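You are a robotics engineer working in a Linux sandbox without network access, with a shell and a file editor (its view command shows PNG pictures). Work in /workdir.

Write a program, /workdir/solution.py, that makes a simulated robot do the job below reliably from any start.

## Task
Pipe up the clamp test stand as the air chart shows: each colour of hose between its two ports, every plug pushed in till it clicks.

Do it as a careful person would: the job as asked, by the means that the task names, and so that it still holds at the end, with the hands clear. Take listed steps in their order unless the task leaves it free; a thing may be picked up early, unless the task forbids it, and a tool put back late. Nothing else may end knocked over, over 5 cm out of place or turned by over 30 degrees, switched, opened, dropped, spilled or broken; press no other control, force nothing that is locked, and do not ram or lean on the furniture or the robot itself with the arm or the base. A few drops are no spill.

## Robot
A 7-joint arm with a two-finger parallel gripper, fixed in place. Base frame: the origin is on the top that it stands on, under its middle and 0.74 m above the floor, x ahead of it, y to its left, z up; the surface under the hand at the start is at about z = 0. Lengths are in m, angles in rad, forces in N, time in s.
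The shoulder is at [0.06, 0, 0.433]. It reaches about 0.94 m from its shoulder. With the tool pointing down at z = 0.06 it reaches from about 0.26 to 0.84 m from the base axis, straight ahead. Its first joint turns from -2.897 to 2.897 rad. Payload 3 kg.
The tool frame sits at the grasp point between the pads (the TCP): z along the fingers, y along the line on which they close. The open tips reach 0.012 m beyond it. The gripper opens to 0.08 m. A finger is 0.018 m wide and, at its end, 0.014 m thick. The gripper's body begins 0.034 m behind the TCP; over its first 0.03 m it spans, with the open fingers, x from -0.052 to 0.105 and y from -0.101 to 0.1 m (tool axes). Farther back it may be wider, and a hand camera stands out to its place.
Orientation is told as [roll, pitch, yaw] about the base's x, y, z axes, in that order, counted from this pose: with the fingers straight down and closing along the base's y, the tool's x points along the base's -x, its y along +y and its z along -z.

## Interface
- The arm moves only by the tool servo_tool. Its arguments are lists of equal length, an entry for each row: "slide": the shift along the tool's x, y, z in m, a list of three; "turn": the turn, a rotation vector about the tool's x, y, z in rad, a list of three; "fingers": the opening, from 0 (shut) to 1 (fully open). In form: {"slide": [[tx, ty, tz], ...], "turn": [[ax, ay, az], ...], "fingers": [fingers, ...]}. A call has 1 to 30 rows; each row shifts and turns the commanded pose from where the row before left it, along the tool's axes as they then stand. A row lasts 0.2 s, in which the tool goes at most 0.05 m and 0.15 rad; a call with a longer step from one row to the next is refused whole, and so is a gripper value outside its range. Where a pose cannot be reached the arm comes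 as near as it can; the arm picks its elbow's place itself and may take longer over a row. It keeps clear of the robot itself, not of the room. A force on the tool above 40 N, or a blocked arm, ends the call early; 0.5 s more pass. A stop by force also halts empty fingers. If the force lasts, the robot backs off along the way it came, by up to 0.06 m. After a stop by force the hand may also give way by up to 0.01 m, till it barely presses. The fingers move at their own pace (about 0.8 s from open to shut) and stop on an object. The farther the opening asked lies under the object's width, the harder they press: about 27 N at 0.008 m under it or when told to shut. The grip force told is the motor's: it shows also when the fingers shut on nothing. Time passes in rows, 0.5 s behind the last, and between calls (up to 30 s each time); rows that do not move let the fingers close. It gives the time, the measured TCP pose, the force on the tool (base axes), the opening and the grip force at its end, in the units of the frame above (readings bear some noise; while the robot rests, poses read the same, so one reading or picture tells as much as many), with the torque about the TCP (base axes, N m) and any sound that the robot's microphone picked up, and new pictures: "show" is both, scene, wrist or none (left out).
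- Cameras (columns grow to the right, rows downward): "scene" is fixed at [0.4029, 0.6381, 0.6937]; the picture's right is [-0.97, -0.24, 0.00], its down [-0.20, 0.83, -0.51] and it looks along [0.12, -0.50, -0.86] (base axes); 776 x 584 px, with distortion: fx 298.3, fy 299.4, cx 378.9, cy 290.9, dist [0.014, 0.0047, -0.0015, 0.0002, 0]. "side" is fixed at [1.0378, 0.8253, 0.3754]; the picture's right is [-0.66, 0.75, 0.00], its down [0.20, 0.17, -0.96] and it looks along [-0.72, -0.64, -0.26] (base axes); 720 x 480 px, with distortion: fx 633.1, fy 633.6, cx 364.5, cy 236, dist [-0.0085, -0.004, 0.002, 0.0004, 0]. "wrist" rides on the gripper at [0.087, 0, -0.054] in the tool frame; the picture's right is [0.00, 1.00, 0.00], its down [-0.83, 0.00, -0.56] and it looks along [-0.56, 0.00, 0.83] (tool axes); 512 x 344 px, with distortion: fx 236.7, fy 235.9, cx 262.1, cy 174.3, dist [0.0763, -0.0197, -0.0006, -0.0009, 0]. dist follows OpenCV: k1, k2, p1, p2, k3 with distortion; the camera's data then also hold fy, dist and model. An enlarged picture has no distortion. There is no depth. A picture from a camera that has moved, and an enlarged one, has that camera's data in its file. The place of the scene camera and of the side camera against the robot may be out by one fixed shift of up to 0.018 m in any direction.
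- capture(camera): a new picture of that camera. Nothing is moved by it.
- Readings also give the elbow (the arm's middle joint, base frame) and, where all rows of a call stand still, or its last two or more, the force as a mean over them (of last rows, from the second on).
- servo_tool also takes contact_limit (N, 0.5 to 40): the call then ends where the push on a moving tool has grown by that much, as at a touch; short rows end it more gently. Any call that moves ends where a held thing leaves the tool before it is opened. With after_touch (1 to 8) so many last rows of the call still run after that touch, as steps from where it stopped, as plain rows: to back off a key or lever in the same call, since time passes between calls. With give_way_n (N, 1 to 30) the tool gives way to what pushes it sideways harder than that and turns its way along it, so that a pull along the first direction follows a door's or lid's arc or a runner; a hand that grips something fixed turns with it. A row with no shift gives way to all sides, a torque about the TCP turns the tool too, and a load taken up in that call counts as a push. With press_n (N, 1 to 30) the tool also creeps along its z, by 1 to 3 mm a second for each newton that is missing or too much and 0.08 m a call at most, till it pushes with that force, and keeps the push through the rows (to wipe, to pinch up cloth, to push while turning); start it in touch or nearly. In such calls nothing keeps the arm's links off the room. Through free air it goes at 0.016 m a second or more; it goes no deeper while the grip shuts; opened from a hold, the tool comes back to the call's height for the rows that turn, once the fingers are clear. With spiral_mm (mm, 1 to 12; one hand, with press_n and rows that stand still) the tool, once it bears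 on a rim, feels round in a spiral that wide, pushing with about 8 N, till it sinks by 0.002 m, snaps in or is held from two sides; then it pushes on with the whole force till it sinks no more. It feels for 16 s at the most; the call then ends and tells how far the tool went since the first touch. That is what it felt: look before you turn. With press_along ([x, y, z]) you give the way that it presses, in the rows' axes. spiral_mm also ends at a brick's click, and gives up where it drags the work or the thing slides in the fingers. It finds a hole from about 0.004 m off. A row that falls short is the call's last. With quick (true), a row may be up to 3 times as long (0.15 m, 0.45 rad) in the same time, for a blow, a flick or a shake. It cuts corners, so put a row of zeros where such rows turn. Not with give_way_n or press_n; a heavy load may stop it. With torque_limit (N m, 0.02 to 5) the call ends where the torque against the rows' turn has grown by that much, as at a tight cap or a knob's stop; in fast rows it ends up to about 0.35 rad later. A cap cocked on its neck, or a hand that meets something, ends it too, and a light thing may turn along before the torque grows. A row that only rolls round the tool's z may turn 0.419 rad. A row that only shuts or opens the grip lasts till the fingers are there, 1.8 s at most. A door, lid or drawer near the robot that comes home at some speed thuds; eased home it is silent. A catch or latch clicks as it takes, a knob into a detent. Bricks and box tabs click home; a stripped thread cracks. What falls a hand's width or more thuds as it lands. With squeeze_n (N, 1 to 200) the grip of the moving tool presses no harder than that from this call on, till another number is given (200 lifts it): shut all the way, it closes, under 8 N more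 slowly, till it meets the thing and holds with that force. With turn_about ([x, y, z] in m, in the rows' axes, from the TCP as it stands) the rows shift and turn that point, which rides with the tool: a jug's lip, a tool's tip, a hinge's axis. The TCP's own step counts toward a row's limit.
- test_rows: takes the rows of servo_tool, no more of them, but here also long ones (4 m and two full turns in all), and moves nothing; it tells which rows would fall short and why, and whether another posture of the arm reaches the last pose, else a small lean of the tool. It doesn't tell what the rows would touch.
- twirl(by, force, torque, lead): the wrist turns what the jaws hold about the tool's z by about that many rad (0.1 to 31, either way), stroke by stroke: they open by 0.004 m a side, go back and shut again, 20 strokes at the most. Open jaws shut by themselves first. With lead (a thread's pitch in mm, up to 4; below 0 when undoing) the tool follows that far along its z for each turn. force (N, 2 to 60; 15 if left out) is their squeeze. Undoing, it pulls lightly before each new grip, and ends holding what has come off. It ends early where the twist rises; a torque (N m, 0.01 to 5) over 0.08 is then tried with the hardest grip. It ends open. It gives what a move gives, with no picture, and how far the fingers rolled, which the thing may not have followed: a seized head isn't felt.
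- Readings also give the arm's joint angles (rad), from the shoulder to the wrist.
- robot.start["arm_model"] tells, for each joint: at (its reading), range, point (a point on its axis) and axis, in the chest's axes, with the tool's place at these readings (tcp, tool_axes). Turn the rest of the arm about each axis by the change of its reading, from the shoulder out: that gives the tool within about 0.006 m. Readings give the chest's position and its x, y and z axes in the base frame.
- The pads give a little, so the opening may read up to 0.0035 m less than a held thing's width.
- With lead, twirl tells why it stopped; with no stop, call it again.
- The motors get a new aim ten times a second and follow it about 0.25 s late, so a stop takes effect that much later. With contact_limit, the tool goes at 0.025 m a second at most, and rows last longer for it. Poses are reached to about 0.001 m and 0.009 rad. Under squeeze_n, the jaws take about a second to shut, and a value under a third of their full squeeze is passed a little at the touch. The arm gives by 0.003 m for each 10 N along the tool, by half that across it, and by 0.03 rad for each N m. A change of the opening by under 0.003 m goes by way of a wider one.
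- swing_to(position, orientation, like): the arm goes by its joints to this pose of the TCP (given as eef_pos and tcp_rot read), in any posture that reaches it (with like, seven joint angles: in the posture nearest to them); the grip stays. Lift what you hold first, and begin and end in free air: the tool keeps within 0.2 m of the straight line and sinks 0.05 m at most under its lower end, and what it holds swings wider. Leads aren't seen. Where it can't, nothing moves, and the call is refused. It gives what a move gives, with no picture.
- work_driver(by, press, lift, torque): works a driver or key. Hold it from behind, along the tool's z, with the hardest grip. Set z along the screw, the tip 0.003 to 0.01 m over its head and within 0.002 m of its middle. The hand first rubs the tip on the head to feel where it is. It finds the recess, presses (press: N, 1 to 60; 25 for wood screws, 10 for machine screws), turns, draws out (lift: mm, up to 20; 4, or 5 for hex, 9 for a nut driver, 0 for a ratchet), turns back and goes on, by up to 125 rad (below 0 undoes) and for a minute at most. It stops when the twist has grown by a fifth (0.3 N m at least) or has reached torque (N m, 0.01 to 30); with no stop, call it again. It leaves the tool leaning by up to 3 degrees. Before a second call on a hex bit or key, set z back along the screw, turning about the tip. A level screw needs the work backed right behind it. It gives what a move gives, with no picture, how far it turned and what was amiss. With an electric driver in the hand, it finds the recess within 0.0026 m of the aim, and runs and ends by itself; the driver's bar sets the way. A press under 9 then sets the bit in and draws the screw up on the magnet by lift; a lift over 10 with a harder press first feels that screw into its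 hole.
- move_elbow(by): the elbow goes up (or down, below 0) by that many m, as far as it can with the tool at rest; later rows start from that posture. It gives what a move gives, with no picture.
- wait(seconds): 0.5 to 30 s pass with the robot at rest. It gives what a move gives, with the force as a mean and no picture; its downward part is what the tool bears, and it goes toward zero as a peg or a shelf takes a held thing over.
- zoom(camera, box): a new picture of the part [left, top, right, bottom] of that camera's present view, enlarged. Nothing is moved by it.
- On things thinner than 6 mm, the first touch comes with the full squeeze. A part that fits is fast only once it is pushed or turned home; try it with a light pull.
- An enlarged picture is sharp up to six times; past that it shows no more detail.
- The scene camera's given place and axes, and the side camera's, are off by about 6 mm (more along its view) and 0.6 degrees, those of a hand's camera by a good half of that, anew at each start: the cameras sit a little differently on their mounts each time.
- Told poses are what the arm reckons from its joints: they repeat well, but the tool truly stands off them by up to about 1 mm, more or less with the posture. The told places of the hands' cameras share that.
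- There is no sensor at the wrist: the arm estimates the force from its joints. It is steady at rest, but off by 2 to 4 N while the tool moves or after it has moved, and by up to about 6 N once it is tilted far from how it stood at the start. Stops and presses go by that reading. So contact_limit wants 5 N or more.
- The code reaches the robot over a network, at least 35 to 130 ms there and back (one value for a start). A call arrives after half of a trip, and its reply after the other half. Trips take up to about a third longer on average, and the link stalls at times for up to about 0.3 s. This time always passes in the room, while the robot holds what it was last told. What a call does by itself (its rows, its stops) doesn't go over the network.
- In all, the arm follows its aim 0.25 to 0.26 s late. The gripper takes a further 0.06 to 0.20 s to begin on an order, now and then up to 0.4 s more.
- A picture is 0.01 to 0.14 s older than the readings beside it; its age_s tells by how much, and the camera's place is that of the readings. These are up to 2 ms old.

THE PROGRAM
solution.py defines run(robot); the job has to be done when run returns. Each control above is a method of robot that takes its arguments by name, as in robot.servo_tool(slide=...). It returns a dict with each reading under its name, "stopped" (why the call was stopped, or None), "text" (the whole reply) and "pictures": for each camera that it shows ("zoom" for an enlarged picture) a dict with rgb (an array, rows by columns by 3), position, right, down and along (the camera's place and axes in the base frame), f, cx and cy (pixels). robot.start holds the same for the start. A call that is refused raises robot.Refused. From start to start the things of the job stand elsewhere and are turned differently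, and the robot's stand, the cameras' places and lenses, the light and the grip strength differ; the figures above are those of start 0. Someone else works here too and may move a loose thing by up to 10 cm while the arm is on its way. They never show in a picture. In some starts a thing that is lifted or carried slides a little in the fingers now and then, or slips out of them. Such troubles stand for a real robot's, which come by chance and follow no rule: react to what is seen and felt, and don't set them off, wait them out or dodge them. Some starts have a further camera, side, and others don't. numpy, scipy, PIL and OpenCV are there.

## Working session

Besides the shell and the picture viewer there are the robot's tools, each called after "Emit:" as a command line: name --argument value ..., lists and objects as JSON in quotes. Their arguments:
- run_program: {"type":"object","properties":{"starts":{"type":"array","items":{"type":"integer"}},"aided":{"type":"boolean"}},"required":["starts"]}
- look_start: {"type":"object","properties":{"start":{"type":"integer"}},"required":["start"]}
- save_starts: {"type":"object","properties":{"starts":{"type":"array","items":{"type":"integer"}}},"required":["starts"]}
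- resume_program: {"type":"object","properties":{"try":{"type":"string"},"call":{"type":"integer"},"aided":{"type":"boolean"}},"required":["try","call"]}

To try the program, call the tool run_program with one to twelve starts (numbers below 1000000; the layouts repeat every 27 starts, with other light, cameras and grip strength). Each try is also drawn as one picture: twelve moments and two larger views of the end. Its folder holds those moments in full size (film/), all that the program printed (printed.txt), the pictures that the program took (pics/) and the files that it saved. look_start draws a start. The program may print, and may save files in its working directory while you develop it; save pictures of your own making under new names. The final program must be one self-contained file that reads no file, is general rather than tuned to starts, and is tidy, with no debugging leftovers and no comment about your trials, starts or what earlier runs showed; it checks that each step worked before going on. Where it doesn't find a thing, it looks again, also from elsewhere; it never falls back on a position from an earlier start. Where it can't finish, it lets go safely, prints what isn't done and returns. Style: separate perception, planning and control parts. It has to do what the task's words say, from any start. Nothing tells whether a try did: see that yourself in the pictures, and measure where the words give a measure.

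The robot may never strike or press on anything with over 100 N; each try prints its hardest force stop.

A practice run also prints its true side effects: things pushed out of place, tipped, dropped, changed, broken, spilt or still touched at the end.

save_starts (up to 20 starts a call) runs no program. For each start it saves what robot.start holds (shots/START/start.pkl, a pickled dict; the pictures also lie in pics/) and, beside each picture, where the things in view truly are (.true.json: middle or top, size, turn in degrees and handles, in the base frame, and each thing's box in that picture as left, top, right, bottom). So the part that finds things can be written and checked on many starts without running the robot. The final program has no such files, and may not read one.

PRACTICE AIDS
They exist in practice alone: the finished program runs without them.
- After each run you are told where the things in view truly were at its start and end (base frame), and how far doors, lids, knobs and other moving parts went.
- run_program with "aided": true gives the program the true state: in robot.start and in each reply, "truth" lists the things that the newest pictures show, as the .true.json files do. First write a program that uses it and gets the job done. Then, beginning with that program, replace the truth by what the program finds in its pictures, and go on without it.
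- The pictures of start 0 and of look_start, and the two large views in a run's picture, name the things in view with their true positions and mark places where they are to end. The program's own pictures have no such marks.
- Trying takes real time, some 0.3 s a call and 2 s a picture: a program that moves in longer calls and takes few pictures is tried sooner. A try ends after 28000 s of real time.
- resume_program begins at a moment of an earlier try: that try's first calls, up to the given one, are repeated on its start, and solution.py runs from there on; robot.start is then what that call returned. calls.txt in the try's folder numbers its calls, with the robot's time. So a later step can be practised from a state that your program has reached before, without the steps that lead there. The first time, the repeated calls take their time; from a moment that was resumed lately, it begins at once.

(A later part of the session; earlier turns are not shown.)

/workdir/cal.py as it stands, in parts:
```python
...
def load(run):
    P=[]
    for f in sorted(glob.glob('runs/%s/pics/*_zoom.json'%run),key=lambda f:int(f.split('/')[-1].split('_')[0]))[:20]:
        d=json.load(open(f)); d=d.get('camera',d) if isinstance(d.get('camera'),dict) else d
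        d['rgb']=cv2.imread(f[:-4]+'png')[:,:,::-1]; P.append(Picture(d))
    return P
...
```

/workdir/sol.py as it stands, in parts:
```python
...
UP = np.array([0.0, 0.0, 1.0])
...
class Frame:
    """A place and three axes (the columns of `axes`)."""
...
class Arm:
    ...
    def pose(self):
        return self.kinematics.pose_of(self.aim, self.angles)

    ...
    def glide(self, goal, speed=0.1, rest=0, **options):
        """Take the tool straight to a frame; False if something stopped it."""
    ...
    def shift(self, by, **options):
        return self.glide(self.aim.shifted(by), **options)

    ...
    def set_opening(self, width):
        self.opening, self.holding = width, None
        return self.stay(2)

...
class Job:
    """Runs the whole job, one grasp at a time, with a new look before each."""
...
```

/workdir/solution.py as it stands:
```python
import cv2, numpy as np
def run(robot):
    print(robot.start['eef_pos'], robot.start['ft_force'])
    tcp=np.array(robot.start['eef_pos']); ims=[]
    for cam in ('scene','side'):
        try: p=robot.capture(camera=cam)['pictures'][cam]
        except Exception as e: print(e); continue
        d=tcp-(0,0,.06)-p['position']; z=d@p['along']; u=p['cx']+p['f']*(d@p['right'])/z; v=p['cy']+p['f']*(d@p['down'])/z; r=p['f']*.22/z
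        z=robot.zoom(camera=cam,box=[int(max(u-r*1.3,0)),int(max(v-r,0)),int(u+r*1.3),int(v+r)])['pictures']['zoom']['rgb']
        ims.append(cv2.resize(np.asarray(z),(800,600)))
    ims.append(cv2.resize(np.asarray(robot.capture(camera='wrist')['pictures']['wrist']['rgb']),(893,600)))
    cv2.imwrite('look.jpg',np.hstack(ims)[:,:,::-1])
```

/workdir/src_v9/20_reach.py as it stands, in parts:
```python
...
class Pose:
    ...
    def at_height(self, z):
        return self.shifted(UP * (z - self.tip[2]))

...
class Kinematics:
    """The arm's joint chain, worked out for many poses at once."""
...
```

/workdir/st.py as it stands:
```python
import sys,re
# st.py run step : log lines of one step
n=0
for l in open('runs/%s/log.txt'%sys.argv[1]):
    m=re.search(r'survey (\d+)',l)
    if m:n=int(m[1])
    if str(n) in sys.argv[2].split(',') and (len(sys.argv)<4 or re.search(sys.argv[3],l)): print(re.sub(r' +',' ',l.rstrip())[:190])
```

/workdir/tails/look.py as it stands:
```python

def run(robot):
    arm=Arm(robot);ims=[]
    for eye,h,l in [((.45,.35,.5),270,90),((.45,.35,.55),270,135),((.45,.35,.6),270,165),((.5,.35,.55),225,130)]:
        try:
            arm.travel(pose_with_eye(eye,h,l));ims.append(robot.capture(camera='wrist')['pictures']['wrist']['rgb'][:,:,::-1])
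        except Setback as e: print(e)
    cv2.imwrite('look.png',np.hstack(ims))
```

View /workdir/runs/037_start177/look.jpg

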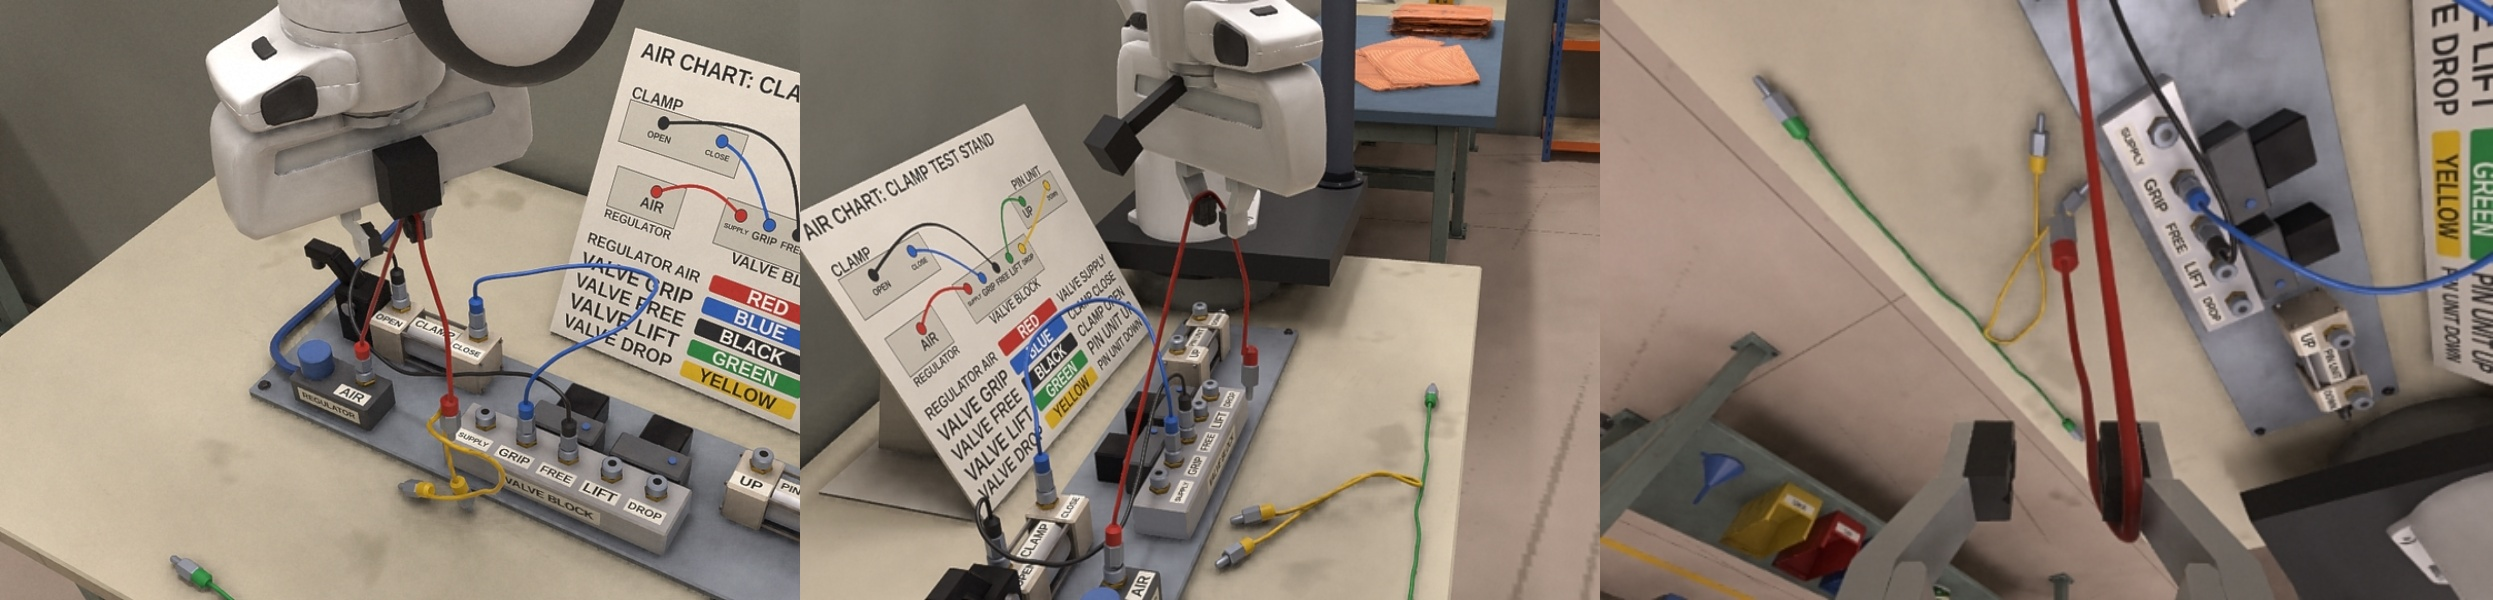

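```bash
cd /workdir && cp solution.py tails/look.py; cp /tmp/keep.py solution.py; python st.py 036_start184 5,15 | cut -c1-175 | grep -v "plug_edges" | head -150
```

```text
 330.7 c294 survey 5 red 119 {'yellow'} [0.586 0.327 0.007] h-3 t0 [0.144 0.344 0.007] h177 t0
 330.7 c294 survey 5 blue 141 {'yellow'} [0.54 0.259 0.007] h-3 t0 [0.095 0.278 0.007] h177 t0
 330.7 c294 survey 5 green 103 [0.487 0.397 0.007] h0 t0 [0.044 0.383 0.007] h180 t0
 330.7 c294 survey 5 yellow 250 {'pin unit DOWN'} [0.359 0.367 0.007] h51 t0
 330.7 c294 < next_grasp . -> Grasp(3.8 yellow Pose([0.3536 0.3605 0.016 ] h399 l37.0) plug tail 0.00)
 330.7 c294 > take_plug
 335.9 c295 servo [0.4312, 0.42, 0.4225] h270 l40 F [-1.6, 1.9, 2.6] w 0.0501
 338.1 c296 swing [0.3928, 0.3909, 0.3305] h295 l21 F [-0.3, 0.4, 1.2] w 0.0501
 341.3 c297 swing [0.3542, 0.361, 0.2393] h395 l39 F [-1.1, 0.9, 1.0] w 0.0501
 342.5 c298 swing [0.3534, 0.3607, 0.1477] h399 l38 F [-1.7, 0.2, 1.0] w 0.0501
 343.7 c299 swing [0.3534, 0.3603, 0.0559] h399 l37 F [-0.3, 1.4, 0.7] w 0.0501
 344.5 c300 servo [0.3535, 0.3602, 0.056] h399 l37 F [-0.6, 1.3, 0.9] w 0.0501
 346.2 c302 servo [0.3512, 0.3623, 0.0364] h399 l36 F [-1.1, 1.7, 2.6] w 0.026
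 348.9 c303 servo [0.352, 0.3618, 0.0154] h399 l36 F [-1.0, 1.3, 1.2] w 0.026
 350.1 c304 servo [0.352, 0.3619, 0.0155] h399 l36 F [-0.9, 1.1, 1.1] w 0.0144
 352.0 c305 servo [0.352, 0.3622, 0.0861] h399 l36 F [0.2, 1.3, -1.0] w 0.0144
 352.0 c306 !! take_plug the plug is not properly in the fingers
 352.0 c306 > set_down
 352.0 c306 < find_landing yellow [0.1881 0.1173 0.1025] 0.290 [0.4303 0.1776 0. ] 399.232 -> Grasp(6.1 yellow Pose([0.3982 0.3048 0.016 ] h381 l45.0) plug tail 0.00)
 354.1 c307 swing [0.3523, 0.362, 0.1797] h399 l37 F [-1.0, -0.4, 0.5] w 0.0144
 355.9 c308 swing [0.3746, 0.3325, 0.1989] h398 l12 F [0.0, 1.8, -0.2] w 0.0144
 357.3 c309 swing [0.3867, 0.3189, 0.1792] h385 l28 F [-0.4, 2.4, -0.7] w 0.0144
 358.7 c310 swing [0.3983, 0.3053, 0.1592] h377 l46 F [-1.4, 0.8, 0.9] w 0.0144
 360.0 c311 swing [0.3978, 0.3055, 0.0558] h381 l45 F [-0.5, 0.8, 1.1] w 0.0144
 362.0 c312 servo [0.3975, 0.3057, 0.0264] h381 l45 F [-3.4, 2.5, 4.8] w 0.0144 STOP stopped in row 2: the force on the tool passed its limit at 40 N (the readings are from af
 362.0 c312 > let_go
 363.4 c313 servo [0.3974, 0.3053, 0.0263] h381 l45 F [0.6, 0.9, 1.0] w 0.0224
 366.7 c314 servo [0.3967, 0.3046, 0.2999] h381 l45 F [-1.5, 0.9, 1.0] w 0.0224
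 368.3 c315 servo [0.3969, 0.3046, 0.3001] h381 l45 F [-1.6, 0.8, 2.6] w 0.08
 371.0 c316 swing [0.3786, 0.2866, 0.368] h301 l19 F [-1.9, -0.3, 0.7] w 0.08
 372.7 c317 swing [0.3604, 0.2685, 0.4377] h270 l22 F [-0.5, 2.6, 0.9] w 0.08
 373.4 c318 servo [0.3605, 0.2685, 0.4376] h270 l22 F [-0.6, 2.7, 1.1] w 0.08
 375.9 c325 swing [0.5407, 0.2674, 0.4372] h270 l22 F [-0.3, 0.7, 2.2] w 0.08
 376.6 c326 servo [0.5403, 0.2677, 0.4375] h270 l22 F [-0.6, 0.6, 2.3] w 0.08
 379.4 c333 swing [0.4321, 0.4182, 0.4228] h270 l40 F [-2.1, 1.7, 0.8] w 0.08
 380.9 c334 servo [0.4311, 0.4193, 0.4228] h270 l40 F [-2.3, 1.6, 2.0] w 0.08
1028.0 c843 survey 15 red 217 {'regulator AIR'} [0.642 0.38 0.007] h126 t0
1028.0 c843 < next_grasp . -> Grasp(2.1 red Pose([0.6468 0.3739 0.016 ] h126 l45.0) plug tail 0.00)
1028.0 c843 > take_plug
1034.0 c844 servo [0.4309, 0.4198, 0.4226] h270 l40 F [-1.1, 1.8, 1.7] w 0.0498
1036.4 c845 swing [0.647, 0.3743, 0.2398] h137 l45 F [-0.4, 1.4, 1.0] w 0.0498
1037.8 c846 swing [0.6469, 0.3739, 0.0563] h126 l45 F [-0.3, 0.5, 1.1] w 0.0498
1038.5 c847 servo [0.6467, 0.3739, 0.0561] h126 l45 F [-0.1, 0.8, 1.4] w 0.0498
1040.2 c849 servo [0.6445, 0.3755, 0.0363] h126 l47 F [0.8, 1.3, 1.4] w 0.0257
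1043.0 c850 servo [0.6448, 0.3752, 0.0168] h126 l47 F [-0.7, 0.8, 1.7] w 0.0257
1044.1 c851 servo [0.6448, 0.3752, 0.0167] h126 l47 F [-0.5, 0.9, 1.5] w 0.0144
1046.1 c852 servo [0.6445, 0.3753, 0.0863] h126 l47 F [-0.5, 1.4, 0.2] w 0.0144
1046.1 c853 > plug_in
1046.1 c853 < second_seat red Part([-0.0014 -0.0007 0.0128] [0.714 0.004 0.7 ]) valve SUPPLY Pose([0.6447 0.3754 0.0858] h126 l46.9) -> Pose([0.5161 0.1874 0.0759] h84 l-45.6)
1048.5 c854 swing [0.6451, 0.3757, 0.3] h128 l47 F [-0.1, -0.5, -0.5] w 0.0144
1049.8 c855 swing [0.6128, 0.329, 0.2693] h116 l24 F [-0.5, 0.8, 0.4] w 0.0144
1051.3 c856 swing [0.5809, 0.2817, 0.2394] h105 l1 F [-0.7, 0.5, -0.6] w 0.0144
1052.5 c857 swing [0.5485, 0.2348, 0.2199] h95 l-22 F [-0.7, 1.4, 1.5] w 0.0127
1054.0 c858 swing [0.516, 0.1877, 0.2001] h83 l-45 F [-2.6, 1.1, 1.0] w 0.0127
1055.1 c859 swing [0.5155, 0.1874, 0.0998] h84 l-46 F [-2.7, 1.6, 0.7] w 0.0127
1055.8 c860 servo [0.5155, 0.1874, 0.1] h84 l-46 F [-2.0, 1.7, 0.9] w 0.0127
1055.8 c861 fit 68 port_edges q0.47 Part([0.5136 0.1776 0.0571] [ 0. -0. 1.]) moved [-0.6778 0.2736 -1.4064] tool [23.6 -1.4 37.1] ang -134.4 0.0
1055.8 c861 < sight valve SUPPLY 84.000 -> Pose([0.5158 0.1839 0.0771] h84 l-28.4)
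1057.5 c862 servo [0.5157, 0.1841, 0.0935] h84 l-29 F [-1.2, 1.1, 1.7] w 0.0127
1059.0 c863 servo [0.5155, 0.1841, 0.0915] h84 l-29 F [-1.8, 1.3, 2.7] w 0.0127 STOP stopped in row 5: the force on the tool changed by as much as was asked; the commanded pos
1059.0 c863 < enter . -> 0.014
1060.1 c864 servo [0.5159, 0.1843, 0.1008] h84 l-28 F [-2.7, 2.0, 1.0] w 0.0127
1062.1 c865 servo [0.5164, 0.1837, 0.1273] h84 l-28 F [-2.9, 0.3, -0.5] w 0.0127
1063.9 c866 servo [0.5178, 0.2051, 0.1267] h84 l-28 F [-2.5, 0.8, 0.9] w 0.0127
1066.2 c867 servo [0.5183, 0.2054, 0.0911] h84 l-28 F [-0.5, 1.1, 0.2] w 0.0127
1070.4 c868 servo [0.51, 0.1342, 0.0905] h84 l-28 F [-1.3, 3.7, 2.1] w 0.0127
1071.5 c869 servo [0.5105, 0.1341, 0.1002] h84 l-28 F [-3.8, 1.7, -0.5] w 0.0127
1074.8 c870 servo [0.5159, 0.1837, 0.1003] h84 l-28 F [-3.0, 1.2, 0.6] w 0.0127
1075.7 c871 servo [0.5158, 0.1835, 0.1003] h84 l-28 F [-2.7, 1.6, 1.1] w 0.0127
1075.7 c872 fit 71 port_edges q0.44 Part([0.5135 0.1777 0.0575] [-0. 0. 1.]) moved [-0.8185 0.3156 -1.0337] tool [15.1 -1.7 41.5] ang -151.6 -0.0
1075.7 c872 < sight valve SUPPLY 84.000 -> Pose([0.515 0.1855 0.0783] h84 l-40.8)
1077.2 c873 servo [0.5155, 0.1853, 0.094] h84 l-41 F [-1.3, 1.5, 1.9] w 0.0127
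1079.0 c874 servo [0.5153, 0.1854, 0.0892] h84 l-41 F [-1.5, -0.2, 4.1] w 0.0127 STOP stopped in row 6: the force on the tool changed by as much as was asked; the commanded po
1079.0 c874 < enter . -> 0.011
1080.3 c875 servo [0.5149, 0.1856, 0.1019] h84 l-41 F [-2.0, 1.8, -0.1] w 0.0127
1081.1 c876 servo [0.5148, 0.1857, 0.1018] h84 l-41 F [-1.6, 2.0, 0.1] w 0.0127
1081.1 c877 fit 74 port_edges q0.36 Part([0.5135 0.1772 0.0577] [0. 0. 1.]) moved [-0.7681 -0.1333 -0.7971] tool [22.7 -0.6 39.2] ang -139.2 0.0
1081.1 c877 < sight valve SUPPLY 84.000 -> Pose([0.5153 0.1851 0.078 ] h84 l-40.8)
1082.7 c878 servo [0.5151, 0.187, 0.0938] h84 l-41 F [-1.7, 0.7, 1.2] w 0.0127
1084.5 c879 servo [0.5149, 0.187, 0.0894] h84 l-41 F [-3.1, 1.4, 3.5] w 0.0127 STOP stopped in row 6: the force on the tool changed by as much as was asked; the commanded pose
1084.5 c879 < enter . -> 0.011
1085.8 c880 servo [0.5152, 0.1869, 0.1018] h84 l-41 F [-2.0, 0.3, 0.1] w 0.0127
1086.6 c881 servo [0.5154, 0.187, 0.1018] h84 l-41 F [-2.0, 0.7, -0.1] w 0.0127
1086.6 c882 fit 77 port_edges q0.43 Part([0.5134 0.1773 0.0577] [-0. -0. 1.]) moved [-0.8374 -0.014 -0.8239] tool [21.7 -1. 39.8] ang -139.2 -0.0
1086.6 c882 < sight valve SUPPLY 84.000 -> Pose([0.5152 0.1851 0.0777] h84 l-40.8)
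1088.3 c883 servo [0.5151, 0.1839, 0.093] h84 l-41 F [-1.7, 1.3, -0.6] w 0.0127
1090.1 c884 servo [0.5154, 0.1837, 0.0889] h84 l-41 F [-1.4, 0.1, 3.2] w 0.0127 STOP stopped in row 6: the force on the tool changed by as much as was asked; the commanded pos
1090.1 c884 < enter . -> 0.011
1091.4 c885 servo [0.5149, 0.1833, 0.1012] h84 l-41 F [-2.1, 1.9, -0.3] w 0.0127
1092.2 c886 servo [0.5148, 0.1834, 0.101] h84 l-41 F [-2.0, 1.7, 0.2] w 0.0127
1092.2 c887 fit 80 port_edges q0.40 Part([0.5137 0.1773 0.0573] [-0. -0. 1.]) moved [-0.5692 -0.0603 -1.2052] tool [24.2 -0.7 37.7] ang -139.2 -0.0
1092.2 c887 < sight valve SUPPLY 84.000 -> Pose([0.5151 0.1839 0.0779] h84 l-40.2)
1093.8 c888 servo [0.5153, 0.1873, 0.0934] h84 l-40 F [-2.4, 1.0, 0.8] w 0.0127
1095.6 c889 servo [0.5158, 0.1873, 0.09] h84 l-40 F [-2.1, 1.8, 3.0] w 0.0127 STOP stopped in row 6: the force on the tool changed by as much as was asked; the commanded pose 
1095.6 c889 < enter . -> 0.012
1096.7 c890 servo [0.5151, 0.1883, 0.1009] h84 l-40 F [-1.7, 1.1, -0.8] w 0.0127
1097.5 c891 servo [0.5151, 0.1881, 0.1007] h84 l-40 F [-1.5, 0.8, -0.3] w 0.0127
1097.5 c892 fit 83 port_edges q0.47 Part([0.5134 0.1777 0.0577] [0. 0. 1.]) moved [-0.8776 0.3544 -0.812 ] tool [21.1 -1. 40. ] ang -139.8 0.0
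1097.5 c892 < sight valve SUPPLY 84.000 -> Pose([0.5153 0.1841 0.0789] h84 l-40.2)
1099.1 c893 servo [0.5145, 0.1814, 0.0948] h84 l-40 F [-2.7, 1.0, 0.5] w 0.0127
1101.1 c894 servo [0.5146, 0.1814, 0.0877] h84 l-40 F [-2.6, 0.5, 2.2] w 0.0127 STOP stopped in row 6: the force on the tool changed by as much as was asked; the commanded pos
1101.1 c894 < enter . -> 0.009
1103.0 c895 servo [0.515, 0.1824, 0.083] h84 l-41 F [-7.5, 1.3, 18.7] w 0.0127
1103.8 c896 servo [0.515, 0.1824, 0.083] h84 l-41 F [-7.0, 1.5, 16.0] w 0.0127
1104.5 c897 servo [0.515, 0.1824, 0.083] h84 l-41 F [-6.2, 1.8, 13.3] w 0.0127
1105.3 c898 servo [0.515, 0.1824, 0.083] h84 l-41 F [-5.3, 2.5, 10.1] w 0.0127
1106.1 c899 servo [0.5149, 0.1826, 0.0831] h84 l-41 F [-4.2, 2.8, 4.3] w 0.0127
1107.8 c900 servo [0.5153, 0.1809, 0.1037] h84 l-40 F [-2.3, 0.7, 0.8] w 0.0127
1109.9 c901 servo [0.5148, 0.1812, 0.1287] h84 l-40 F [-3.3, 1.2, -0.1] w 0.0127
1111.6 c902 servo [0.5129, 0.1592, 0.1288] h84 l-40 F [-1.5, 1.0, 1.0] w 0.0127
1114.0 c903 servo [0.5125, 0.1585, 0.0936] h84 l-40 F [-2.4, 1.7, 0.1] w 0.0127
1118.2 c904 servo [0.52, 0.2303, 0.0931] h84 l-41 F [-2.2, 0.5, 0.8] w 0.0127
1119.3 c905 servo [0.5199, 0.2306, 0.1023] h84 l-40 F [-1.5, 0.5, -0.4] w 0.0127
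1122.5 c906 servo [0.5151, 0.1818, 0.1019] h84 l-40 F [-1.7, 1.3, -0.9] w 0.0127
1123.2 c907 servo [0.5151, 0.1816, 0.1018] h84 l-40 F [-1.5, 1.2, -1.0] w 0.0127
1123.2 c908 fit 86 port_edges q0.48 Part([0.5134 0.1773 0.0576] [-0. -0. 1.]) moved [-0.8735 -0.0801 -0.8588] tool [26.4 -1.2 37. ] ang -139.8 -0.0
1123.2 c908 < sight valve SUPPLY 84.000 -> Pose([0.5151 0.1838 0.0786] h84 l-40.3)
1124.8 c909 servo [0.5148, 0.1809, 0.0941] h84 l-40 F [-1.7, 0.8, 1.2] w 0.0127
1126.5 c910 servo [0.5151, 0.1818, 0.0868] h84 l-41 F [-3.5, 0.6, 5.9] w 0.0127
1126.5 c910 < enter . -> 0.008
1128.3 c911 servo [0.515, 0.1828, 0.0828] h84 l-41 F [-5.2, 2.2, 22.0] w 0.0127
1129.1 c912 servo [0.515, 0.1827, 0.0828] h84 l-41 F [-4.8, 2.0, 19.6] w 0.0127
1129.8 c913 servo [0.515, 0.1827, 0.0828] h84 l-41 F [-4.0, 2.3, 16.4] w 0.0127
1130.6 c914 servo [0.5149, 0.1827, 0.0828] h84 l-41 F [-2.3, 3.0, 10.2] w 0.0127
1131.3 c915 servo [0.5149, 0.1828, 0.0828] h84 l-41 F [-1.3, 3.5, 7.4] w 0.0127
1132.1 c916 servo [0.5148, 0.1829, 0.0829] h84 l-41 F [-0.5, 4.2, 4.7] w 0.0127
1133.6 c917 servo [0.5145, 0.1821, 0.1024] h84 l-40 F [-1.7, 1.2, 0.2] w 0.0127
1135.7 c918 servo [0.5149, 0.1819, 0.1288] h84 l-40 F [-1.1, 1.8, 0.7] w 0.0127
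1137.8 c919 servo [0.5182, 0.2109, 0.1281] h84 l-40 F [-1.0, 2.0, -0.2] w 0.0127
1140.2 c920 servo [0.5179, 0.211, 0.0923] h84 l-40 F [-2.0, 1.7, 2.0] w 0.0127
1145.9 c921 servo [0.5071, 0.1107, 0.093] h84 l-40 F [-1.6, 1.5, 1.2] w 0.0127
1147.0 c922 servo [0.5072, 0.1104, 0.1031] h84 l-40 F [-2.2, 1.6, 0.9] w 0.0127
1151.2 c923 servo [0.5152, 0.1801, 0.1015] h84 l-40 F [-1.5, 2.2, 0.4] w 0.0127
1151.9 c924 servo [0.5153, 0.1802, 0.1016] h84 l-40 F [-2.0, 2.5, 0.1] w 0.0127
1151.9 c925 fit 89 port_edges q0.51 Part([0.5135 0.1775 0.0578] [-0. 0. 1.]) moved [-0.7382 0.1823 -0.6893] tool [26.6 -0.9 36.2] ang -139.7 -0.0
1151.9 c925 < sight valve SUPPLY 84.000 -> Pose([0.5149 0.1853 0.0782] h84 l-43.0)
1153.6 c926 servo [0.5147, 0.1823, 0.0934] h84 l-43 F [-2.2, 1.5, -0.1] w 0.0127
1155.4 c927 servo [0.5148, 0.1833, 0.0861] h84 l-43 F [-1.4, 3.9, 5.6] w 0.0127
1155.4 c927 < enter . -> 0.008
1157.1 c928 servo [0.5148, 0.1833, 0.0823] h84 l-44 F [-4.8, 3.1, 21.2] w 0.0127
1157.9 c929 servo [0.5148, 0.1833, 0.0823] h84 l-44 F [-4.7, 2.7, 15.6] w 0.0127
1158.6 c930 servo [0.5148, 0.1833, 0.0823] h84 l-43 F [-3.8, 2.9, 12.9] w 0.0127
1159.4 c931 servo [0.5148, 0.1833, 0.0823] h84 l-43 F [-3.0, 3.2, 9.7] w 0.0127
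1160.1 c932 servo [0.5148, 0.1833, 0.0823] h84 l-43 F [-2.0, 3.3, 6.6] w 0.0127
1160.9 c933 servo [0.5147, 0.1833, 0.0823] h84 l-43 F [-0.8, 3.8, 3.6] w 0.0127
1162.4 c934 servo [0.5148, 0.1816, 0.1018] h84 l-43 F [-2.9, 0.9, 1.8] w 0.0127
1164.5 c935 servo [0.5137, 0.1823, 0.1274] h84 l-43 F [-2.6, 1.2, 0.5] w 0.0127
1166.7 c936 servo [0.5112, 0.1526, 0.1268] h84 l-43 F [-1.1, 1.7, 0.1] w 0.0127
1169.0 c937 servo [0.5116, 0.1522, 0.0919] h84 l-43 F [-1.3, 1.7, 2.0] w 0.0127
1174.8 c938 servo [0.5217, 0.2507, 0.0902] h84 l-43 F [-1.0, 0.8, 1.1] w 0.0127
```

```bash
cd /workdir && cat src/20_reach.py | head -75; cat > tails/hook.py <<'EOF'

class _R:
    def __init__(s, r, start): s._r=r; s.start=start
    def __getattr__(s, n): return getattr(s._r, n)
_IM=[]
def _look(robot,arm):
    tcp=arm.aim.origin; p=robot.capture(camera='side')['pictures']['side']
    d=tcp-(0,0,.04)-p['position']; z=d@p['along']; u=p['cx']+p['f']*(d@p['right'])/z; v=p['cy']+p['f']*(d@p['down'])/z; r=p['f']*.16/z
    a=robot.zoom(camera='side',box=[int(max(u-r,0)),int(max(v-r,0)),int(u+r),int(v+r)])['pictures']['zoom']['rgb']
    _IM.append(np.vstack([cv2.resize(np.asarray(a),(400,400)),cv2.resize(np.asarray(robot.capture(camera='wrist')['pictures']['wrist']['rgb']),(400,270))]))
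    cv2.imwrite('look.jpg',np.hstack(_IM)[:,:,::-1]); print(arm.reading['eef_pos'],arm.force,arm.reading['stopped'])
def run(robot):
    st=dict(robot.start); st['pictures']=robot.capture(camera='wrist')['pictures']
    K=Kinematics(pickle.load(open('/workdir/shots/0/start.pkl','rb')))
    globals()['Kinematics']=lambda s:K
    job=Job(_R(robot,st)); arm=job.arm
    K.stand=Frame(**pickle.load(open('/workdir/runs/036_start177/s07.pkl','rb'))['stand'])
    look=lambda:_look(robot,arm)
    exec(open('/workdir/tails/body.py').read())
EOF
cat > tails/body.py <<'EOF'
look()
arm.set_opening(.022); look()
top=arm.pose.at_height(.3)
for turn in (0,80,-80):
    ok=arm.glide(replace(top,heading=top.heading+turn).frame,contact_limit=7); look()
    if ok: break
    arm.shift(UP*-.04)
EOF
./build.sh tails/debug.py tails/hook.py
```

```text
# =============================================================================
# Planning
# =============================================================================

TOOL_DOWN = np.diag([-1.0, 1.0, -1.0])


def tool_axes(heading, lean):
    turn = Rotation.from_euler("yz", np.stack([lean, heading - 180], -1), degrees=True)
    return turn.as_matrix() @ TOOL_DOWN


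@dataclass
class Pose:
    """A pose of the hand with level jaws.

    The camera is on the side of `heading`, which is not wrapped and so also
    tells how far the wrist is wound.  With `lean` above 0 the fingers point
    toward the heading.
    """
    tip: np.ndarray
    heading: float
    lean: float

    @property
    def frame(self):
        return Frame(self.tip, tool_axes(self.heading, self.lean))

    def shifted(self, by):
        return replace(self, tip=self.tip + by)

    def at_height(self, z):
        return self.shifted(UP * (z - self.tip[2]))

    def toward(self, other, share):
        return Pose(self.tip + share * (other.tip - self.tip),
                    self.heading + share * (other.heading - self.heading),
                    self.lean + share * (other.lean - self.lean))


def pose_with_eye(eye, heading, lean):
    pose = Pose(np.asarray(eye, float), heading, lean)
    return pose.shifted(-pose.frame.axes @ HAND_CAMERA)


def nearest_turn(angle, near):
    return near + (angle - near + 180) % 360 - 180


class Kinematics:
    """The arm's joint chain, worked out for many poses at once."""

    def __init__(self, start):
        model, chest = start["arm_model"], np.array(start["chest position"])
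        self.rest = np.array(model["at"])
        self.low, self.high = np.array(model["range"]).T
        self.points = np.array(model["point"]) + chest
        self.axes = unit(np.array(model["axis"]))
        self.tool = Frame(np.array(model["tcp"]) + chest, np.array(model["tool_axes"]).T)
        self.stand = None

    def forward(self, angles):
        """Tool places, tool axes, joint places and joint axes for rows of joint angles."""
        turn, shift = np.tile(np.eye(3), (len(angles), 1, 1)), np.zeros((len(angles), 3))
        points, axes = [], []
        for point, axis, change in zip(self.points, self.axes, (angles - self.rest).T):
            points.append(turn @ point + shift)
            axes.append(turn @ axis)
            turn = turn @ rotation(np.outer(change, axis))
            shift = points[-1] - turn @ point
        return (turn @ self.tool.origin + shift, turn @ self.tool.axes,
                np.stack(points, 1), np.stack(axes, 1))

    def leeway(self, pivots, hinges):
        """How far the elbow stays from wall and pole, and the wrist from the stand, once that is found."""
```

Emit:
resume_program --try "036_start177" --call 427

```text
start 177: the program ran to its end; ended at 530 s after 22 calls; force stops 0; side effects: none; picture: runs/038_start177/film.png
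truly, at the start (base frame, m): green air hose middle [0.495, 0.368, 0.004]; green air plug middle [0.715, 0.364, 0.007], turned -90.0 degrees; green air plug middle [0.274, 0.365, 0.007], turned -90.0 degrees; black air hose middle [0.587, 0.306, 0.004]; black air plug middle [0.808, 0.302, 0.007], turned -90.0 degrees; black air plug middle [0.367, 0.303, 0.007], turned -90.0 degrees; red air hose middle [0.417, 0.256, 0.004]; red air plug middle [0.635, 0.275, 0.007], turned -75.0 degrees; red air plug middle [0.196, 0.253, 0.007], turned -88.0 degrees; yellow air hose middle [0.496, 0.254, 0.005]; yellow air plug middle [0.716, 0.255, 0.007], turned -93.0 degrees; yellow air plug middle [0.277, 0.24, 0.007], turned -88.0 degrees; blue air hose middle [0.404, 0.205, 0.004]; blue air plug middle [0.625, 0.211, 0.007], turned -89.0 degrees; blue air plug middle [0.184, 0.204, 0.007], turned -89.0 degrees
truly, at the end (base frame, m): green air hose middle [0.495, 0.37, 0.004]; green air plug middle [0.715, 0.364, 0.007], turned -96.0 degrees; green air plug middle [0.274, 0.365, 0.007], turned -90.0 degrees; black air hose middle [0.635, 0.103, 0.093]; black air plug middle [0.48, 0.127, 0.068], turned -37.0 degrees; black air plug middle [0.712, 0.041, 0.08], turned -87.0 degrees; red air hose middle [0.555, 0.151, 0.091]; red air plug middle [0.545, 0.193, 0.007], turned 96.0 degrees; red air plug middle [0.692, 0.133, 0.068], turned -152.0 degrees; yellow air hose middle [0.488, 0.191, 0.036]; yellow air plug middle [0.587, 0.255, 0.007], turned -60.0 degrees; yellow air plug middle [0.558, 0.222, 0.007], turned 98.0 degrees; blue air hose middle [0.518, 0.043, 0.138]; blue air plug middle [0.522, 0.127, 0.068], turned 8.0 degrees; blue air plug middle [0.623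, 0.041, 0.08], turned 77.0 degrees; air chart middle [0.378, -0.133, 0.133], turned 177.0 degrees
[0.5788, 0.2033, 0.0708] [ 0.5 -0.9 -2.1] None
[0.5788, 0.2033, 0.071] [ 1.1 -0.8 -2.2] None
[0.5792, 0.2027, 0.2629] [ 2.8 -1.9 -5.1] stopped in row 11: the force on the tool changed by as much as was asked; the commanded pose now lies on the row's line, as far along as the tool got
[0.5781, 0.2032, 0.2879] [ 2.  -2.2 -4.5] stopped in row 12: the force on the tool changed by as much as was asked; the commanded pose now lies on the row's line, as far along as the tool got
[0.5778, 0.2033, 0.3017] [ 1.8  0.2 -2.8] None
```

View /workdir/runs/038_start177/look.jpg

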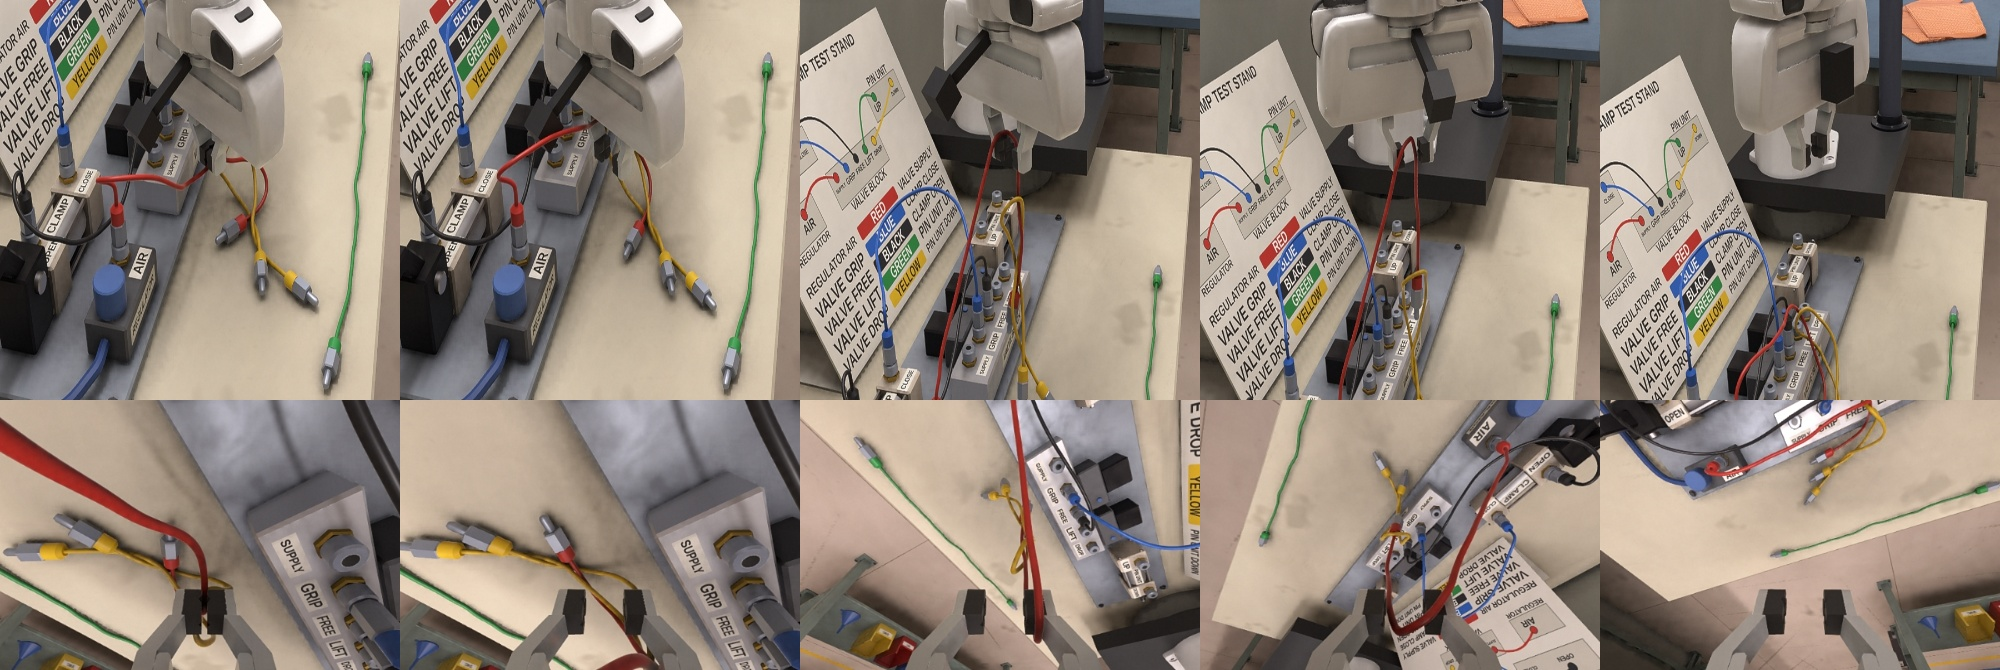

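```bash
cd /workdir && cat runs/038_start177/log.txt | cut -c1-130; cat > tails/body.py <<'EOF'
look()
arm.set_opening(.06); look()
top=arm.pose.at_height(.3)
for turn in (0,-80,80):
    ok=arm.glide(replace(top,heading=top.heading+turn).frame,contact_limit=7); look()
    if ok: break
    arm.shift(UP*-.04)
EOF
```

```text
 508.7 c1     servo [0.5788, 0.2033, 0.071] h328 l0 F [1.1, -0.8, -2.2] w 0.0221   
 517.7 c2     servo [0.5792, 0.2027, 0.2629] h328 l0 F [2.8, -1.9, -5.1] w 0.0221  OFF 0.037 STOP stopped in row 11: the force on 
 519.3 c3     servo [0.5789, 0.2034, 0.2228] h328 l0 F [0.9, -0.3, -2.5] w 0.0221   
 523.0 c4     servo [0.5781, 0.2032, 0.2879] h396 l0 F [2.0, -2.2, -4.5] w 0.0218  OFF 0.012 STOP stopped in row 12: the force on 
 524.5 c5     servo [0.5783, 0.2038, 0.2483] h396 l0 F [-0.5, 0.5, -3.7] w 0.0218   
 529.5 c6     servo [0.5778, 0.2033, 0.3017] h248 l-0 F [1.8, 0.2, -2.8] w 0.0218   
```

Emit:
resume_program --try "036_start177" --call 427

```text
start 177: the program ran to its end; ended at 524 s after 17 calls; force stops 0; side effects: none; picture: runs/039_start177/film.png
truly, at the start (base frame, m): green air hose middle [0.495, 0.368, 0.004]; green air plug middle [0.715, 0.364, 0.007], turned -90.0 degrees; green air plug middle [0.274, 0.365, 0.007], turned -90.0 degrees; black air hose middle [0.587, 0.306, 0.004]; black air plug middle [0.808, 0.302, 0.007], turned -90.0 degrees; black air plug middle [0.367, 0.303, 0.007], turned -90.0 degrees; red air hose middle [0.417, 0.256, 0.004]; red air plug middle [0.635, 0.275, 0.007], turned -75.0 degrees; red air plug middle [0.196, 0.253, 0.007], turned -88.0 degrees; yellow air hose middle [0.496, 0.254, 0.005]; yellow air plug middle [0.716, 0.255, 0.007], turned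 -93.0 degrees; yellow air plug middle [0.277, 0.24, 0.007], turned -88.0 degrees; blue air hose middle [0.404, 0.205, 0.004]; blue air plug middle [0.625, 0.211, 0.007], turned -89.0 degrees; blue air plug middle [0.184, 0.204, 0.007], turned -89.0 degrees
truly, at the end (base frame, m): green air hose middle [0.495, 0.37, 0.004]; green air plug middle [0.715, 0.364, 0.007], turned -96.0 degrees; green air plug middle [0.274, 0.365, 0.007], turned -90.0 degrees; black air hose middle [0.635, 0.103, 0.093]; black air plug middle [0.48, 0.127, 0.068], turned -37.0 degrees; black air plug middle [0.712, 0.041, 0.08], turned -87.0 degrees; red air hose middle [0.542, 0.148, 0.097]; red air plug middle [0.464, 0.205, 0.009], turned 109.0 degrees; red air plug middle [0.692, 0.133, 0.068], turned -152.0 degrees; yellow air hose middle [0.457, 0.187, 0.024]; yellow air plug middle [0.568, 0.228, 0.007], turned -55.0 degrees; yellow air plug middle [0.554, 0.198, 0.007], turned 95.0 degrees; blue air hose middle [0.518, 0.043, 0.139]; blue air plug middle [0.522, 0.127, 0.068], turned 8.0 degrees; blue air plug middle [0.623, 0.041, 0.08], turned 77.0 degrees; air chart middle [0.378, -0.133, 0.133], turned 177.0 degrees
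[0.5788, 0.2033, 0.0708] [ 0.5 -0.9 -2.1] None
[0.5788, 0.2033, 0.0705] [ 1.4 -0.8 -2.1] None
[0.5792, 0.2033, 0.2666] [ 3.3 -0.7 -4.9] stopped in row 11: the force on the tool changed by as much as was asked; the commanded pose now lies on the row's line, as far along as the tool got
[0.5782, 0.2032, 0.3008] [ 2.9 -1.4 -3.6] None
```

```bash
cd /workdir && python st.py 036_start184 5,11,15 'plug_edges' | sed -E 's/Part\(.*\) moved/moved/' | head -24;  python st.py 036_start184 11 | cut -c1-120 | grep -v fit | head -50
```

```text
 344.5 c301 fit 19 plug_edges q0.70 moved [-1.934 1.5607 0.5779] tool [-23.3 -4.1 43.1] ang 52.3 -12.1
 352.0 c306 fit 20 plug_edges q0.43 moved [1.0593 0.969 0.1089] tool [ 2.2 -0.1 12.5] ang 52.9 1.4
 352.0 c306 fit 21 plug_edges q0.46 moved [1.702 1.1117 0.7444] tool [ 3. 0.2 12.3] ang 53.6 0.8
 733.5 c605 fit 40 plug_edges q0.67 moved [ 1.6753 -1.2434 -0.0084] tool [-30.4 -0.5 38.9] ang 45.7 -0.8
 741.3 c610 fit 41 plug_edges q0.57 moved [-0.29 -0.3006 -0.228 ] tool [-0.8 -0.4 12.3] ang 45.2 -0.2
 741.3 c610 fit 42 plug_edges q0.76 moved [-0.2197 -0.315 -0.8428] tool [-1.3 -0.4 12.7] ang 46.1 -0.3
 771.7 c624 fit 43 plug_edges q0.30 moved [-0.1095 0.6302 -1.2115] tool [-0.2 -1. 13.4] ang 45.9 -0.2
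 771.7 c624 fit 44 plug_edges q0.48 moved [-0.2923 0.4824 -1.0632] tool [-0.5 -0.9 13.4] ang 39.9 -0.2
1038.5 c848 fit 63 plug_edges q0.76 moved [-2.2497 1.7542 -0.6598] tool [-27.5 -0.8 42.7] ang 46.9 -0.2
1046.1 c853 fit 64 plug_edges q0.77 moved [-0.654 -0.3689 -0.1619] tool [-1.3 -0.7 12.7] ang 45.2 0.2
1046.1 c853 fit 65 plug_edges q0.80 moved [-0.6498 -0.3746 -0.3584] tool [-1.4 -0.7 12.8] ang 45.6 0.2
1055.8 c861 fit 66 plug_edges q0.32 moved [-0.6228 0.4257 -1.6003] tool [-0. -1.4 13.7] ang 45.6 0.3
1055.8 c861 fit 67 plug_edges q0.56 moved [-0.6804 0.916 -0.2133] tool [-0.7 -1.5 12.4] ang 28.4 0.4
1075.7 c872 fit 69 plug_edges q0.45 moved [ 0.7245 -0.2052 0.2141] tool [-0.9 -0.8 12.2] ang 28.4 0.5
1075.7 c872 fit 70 plug_edges q0.69 moved [ 0.9025 1.0622 -2.1849] tool [ 1.4 -0.7 13.7] ang 40.8 0.6
1081.1 c877 fit 72 plug_edges q0.55 moved [-0.1983 -0.041 0.4732] tool [ 1. -0.9 13.4] ang 40.8 0.8
1081.1 c877 fit 73 plug_edges q0.59 moved [-0.2078 0.0842 0.4409] tool [ 1.1 -0.9 13.4] ang 41.1 0.7
1086.6 c882 fit 75 plug_edges q0.51 moved [-0.0474 0.0615 0.3367] tool [ 0.8 -1. 13.1] ang 40.8 0.7
1086.6 c882 fit 76 plug_edges q0.51 moved [0.0747 1.1616 0.472 ] tool [ 1.6 -1. 12.3] ang 42.8 0.7
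1092.2 c887 fit 78 plug_edges q0.47 moved [ 0.3235 0.2578 -0.4473] tool [ 1.3 -0.7 13.3] ang 40.8 0.5
1092.2 c887 fit 79 plug_edges q0.58 moved [ 0.4212 1.0373 -0.5038] tool [ 2. -0.7 12.8] ang 40.2 0.6
1097.5 c892 fit 81 plug_edges q0.49 moved [-0.523 0.2079 -0.69 ] tool [ 2.5 -1.2 13.2] ang 40.2 0.3
1097.5 c892 fit 82 plug_edges q0.53 moved [-0.5843 -0.3808 -0.5443] tool [ 2. -1.2 13.5] ang 39.6 0.3
1123.2 c908 fit 84 plug_edges q0.56 moved [ 0.2257 -0.0407 0.2543] tool [ 2.4 -1. 13. ] ang 40.3 -0.4
 723.6 c599 survey 11 red 188 {'blue'} [0.586 0.325 0.007] h-3 t0 [0.144 0.344 0.007] h177 t0
 723.6 c599 survey 11 blue 266 [0.303 0.324 0.011] h-108 t0 [0.199 0.389 0.007] h156 t0
 723.6 c599 < next_grasp . -> Grasp(10.0 blue Pose([0.2061 0.3861 0.016 ] h156 l45.0) plug tail 0.00)
 723.6 c599 > take_plug
 727.7 c600 servo [0.4309, 0.4199, 0.4227] h270 l40 F [-1.5, 0.1, 2.7] w 0.0497
 730.4 c601 swing [0.2066, 0.3862, 0.2394] h175 l44 F [-0.6, 0.7, 1.1] w 0.0497
 731.6 c602 swing [0.206, 0.3862, 0.1476] h165 l45 F [0.0, 1.4, 1.2] w 0.0497
 732.8 c603 swing [0.2062, 0.3865, 0.056] h156 l45 F [0.6, 1.0, 1.0] w 0.0497
 733.5 c604 servo [0.206, 0.3866, 0.0562] h156 l45 F [1.2, 1.1, 1.0] w 0.0497
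 735.2 c606 servo [0.2074, 0.3851, 0.036] h157 l46 F [0.3, -0.3, 0.1] w 0.0256
 738.0 c607 servo [0.208, 0.3849, 0.0162] h157 l46 F [0.1, 1.7, 1.0] w 0.0256
 739.4 c608 servo [0.2081, 0.3849, 0.0162] h157 l45 F [-0.1, 2.1, 0.7] w 0.0144
 741.3 c609 servo [0.2075, 0.3848, 0.0856] h157 l45 F [0.7, 1.0, -0.7] w 0.0144
 741.3 c610 > plug_in
 741.3 c610 < first_seat blue Part([-0.0013 -0.0004 0.0127] [ 0.72 -0.005 0.694]) clamp CLOSE -> Pose([0.582 0.0955 0.08
 741.3 c610 > lay_out
 745.1 c611 swing [0.2075, 0.3855, 0.1598] h161 l46 F [-1.7, 1.2, 1.6] w 0.0127
 747.3 c612 swing [0.3681, 0.3877, 0.3397] h179 l-0 F [-1.0, 0.0, -0.3] w 0.0127
 750.2 c613 servo [0.3681, 0.3876, 0.452] h179 l-0 F [-2.0, 0.6, 0.0] w 0.0127
 751.6 c614 servo [0.407, 0.3879, 0.452] h179 l-0 F [-0.3, 1.1, 0.4] w 0.0127
 752.9 c615 servo [0.445, 0.3875, 0.4512] h179 l-0 F [-0.6, 1.3, 1.2] w 0.0127
 754.7 c616 servo [0.4448, 0.3879, 0.417] h179 l-0 F [-0.2, 0.6, -0.2] w 0.0127
 759.4 c617 servo [0.4451, 0.3876, 0.3957] h179 l-0 F [-2.0, 0.5, 0.8] w 0.0127
 762.4 c618 servo [0.4638, 0.3095, 0.3455] h179 l-0 F [-0.7, 0.9, -1.7] w 0.0127
 763.5 c619 swing [0.5321, 0.2607, 0.3002] h182 l0 F [-2.7, 0.9, 1.3] w 0.0127
 767.8 c620 swing [0.5326, 0.2606, 0.3001] h336 l-3 F [-2.1, 1.4, -1.0] w 0.0127
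 769.9 c621 swing [0.5821, 0.0958, 0.1998] h382 l-46 F [-1.6, 0.5, 0.7] w 0.0127
 770.9 c622 swing [0.5826, 0.0958, 0.1118] h388 l-46 F [-0.7, 2.1, 1.0] w 0.0127
 771.7 c623 servo [0.5824, 0.0959, 0.1119] h388 l-46 F [-1.9, 2.4, 1.2] w 0.0127
 771.7 c624 !! sight the plug is not properly in the fingers
 771.7 c624 !! plug_in the plug is not properly in the fingers
 771.7 c624 > set_down
 771.7 c624 < find_landing blue [0.4085 0.3997 0.002 ] 0.290 [0.4303 0.1776 0. ] 388.000 -> Grasp(1.4 blue Pose([0.673 0
 774.5 c625 swing [0.5818, 0.0956, 0.1805] h384 l-46 F [-0.4, 1.9, -0.2] w 0.0127
 776.0 c626 swing [0.6056, 0.1723, 0.1901] h360 l-21 F [-1.5, 0.9, 0.4] w 0.0127
 777.6 c627 swing [0.6284, 0.248, 0.1997] h336 l2 F [-1.1, 1.3, 0.6] w 0.0127
 779.1 c628 swing [0.6509, 0.2884, 0.1802] h336 l23 F [-1.5, 0.5, 0.7] w 0.0127
 780.6 c629 swing [0.6729, 0.3294, 0.1599] h344 l45 F [-1.8, 0.7, 1.3] w 0.0127
 781.8 c630 swing [0.673, 0.3292, 0.0562] h345 l45 F [-1.1, 1.6, 1.4] w 0.0127
 784.1 c631 servo [0.6732, 0.3289, 0.0211] h345 l45 F [-3.2, 1.7, 2.9] w 0.0127 STOP stopped in row 2: the force on the 
 784.1 c631 > let_go
 785.3 c632 servo [0.6732, 0.3288, 0.021] h345 l45 F [-3.3, 1.2, 2.4] w 0.0217
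 788.7 c633 servo [0.6717, 0.329, 0.2993] h345 l45 F [-2.8, -0.3, 1.0] w 0.0217
 790.0 c634 servo [0.6719, 0.329, 0.2993] h345 l45 F [-2.5, 0.8, 1.2] w 0.08
 792.3 c635 swing [0.3599, 0.2685, 0.4377] h270 l22 F [-1.0, 0.2, 1.2] w 0.08
 793.0 c636 servo [0.3602, 0.2683, 0.4375] h270 l22 F [-1.6, -0.1, 0.7] w 0.08
 795.4 c643 swing [0.541, 0.2678, 0.437] h270 l22 F [-2.5, 2.4, 1.1] w 0.08
 796.2 c644 servo [0.5407, 0.268, 0.4372] h270 l22 F [-2.3, 1.8, 1.4] w 0.08
 799.1 c651 swing [0.4313, 0.4186, 0.4224] h270 l40 F [-2.1, 1.2, -0.8] w 0.08
 800.6 c652 servo [0.4308, 0.4202, 0.4228] h270 l40 F [-1.7, 1.0, 0.3] w 0.08
```

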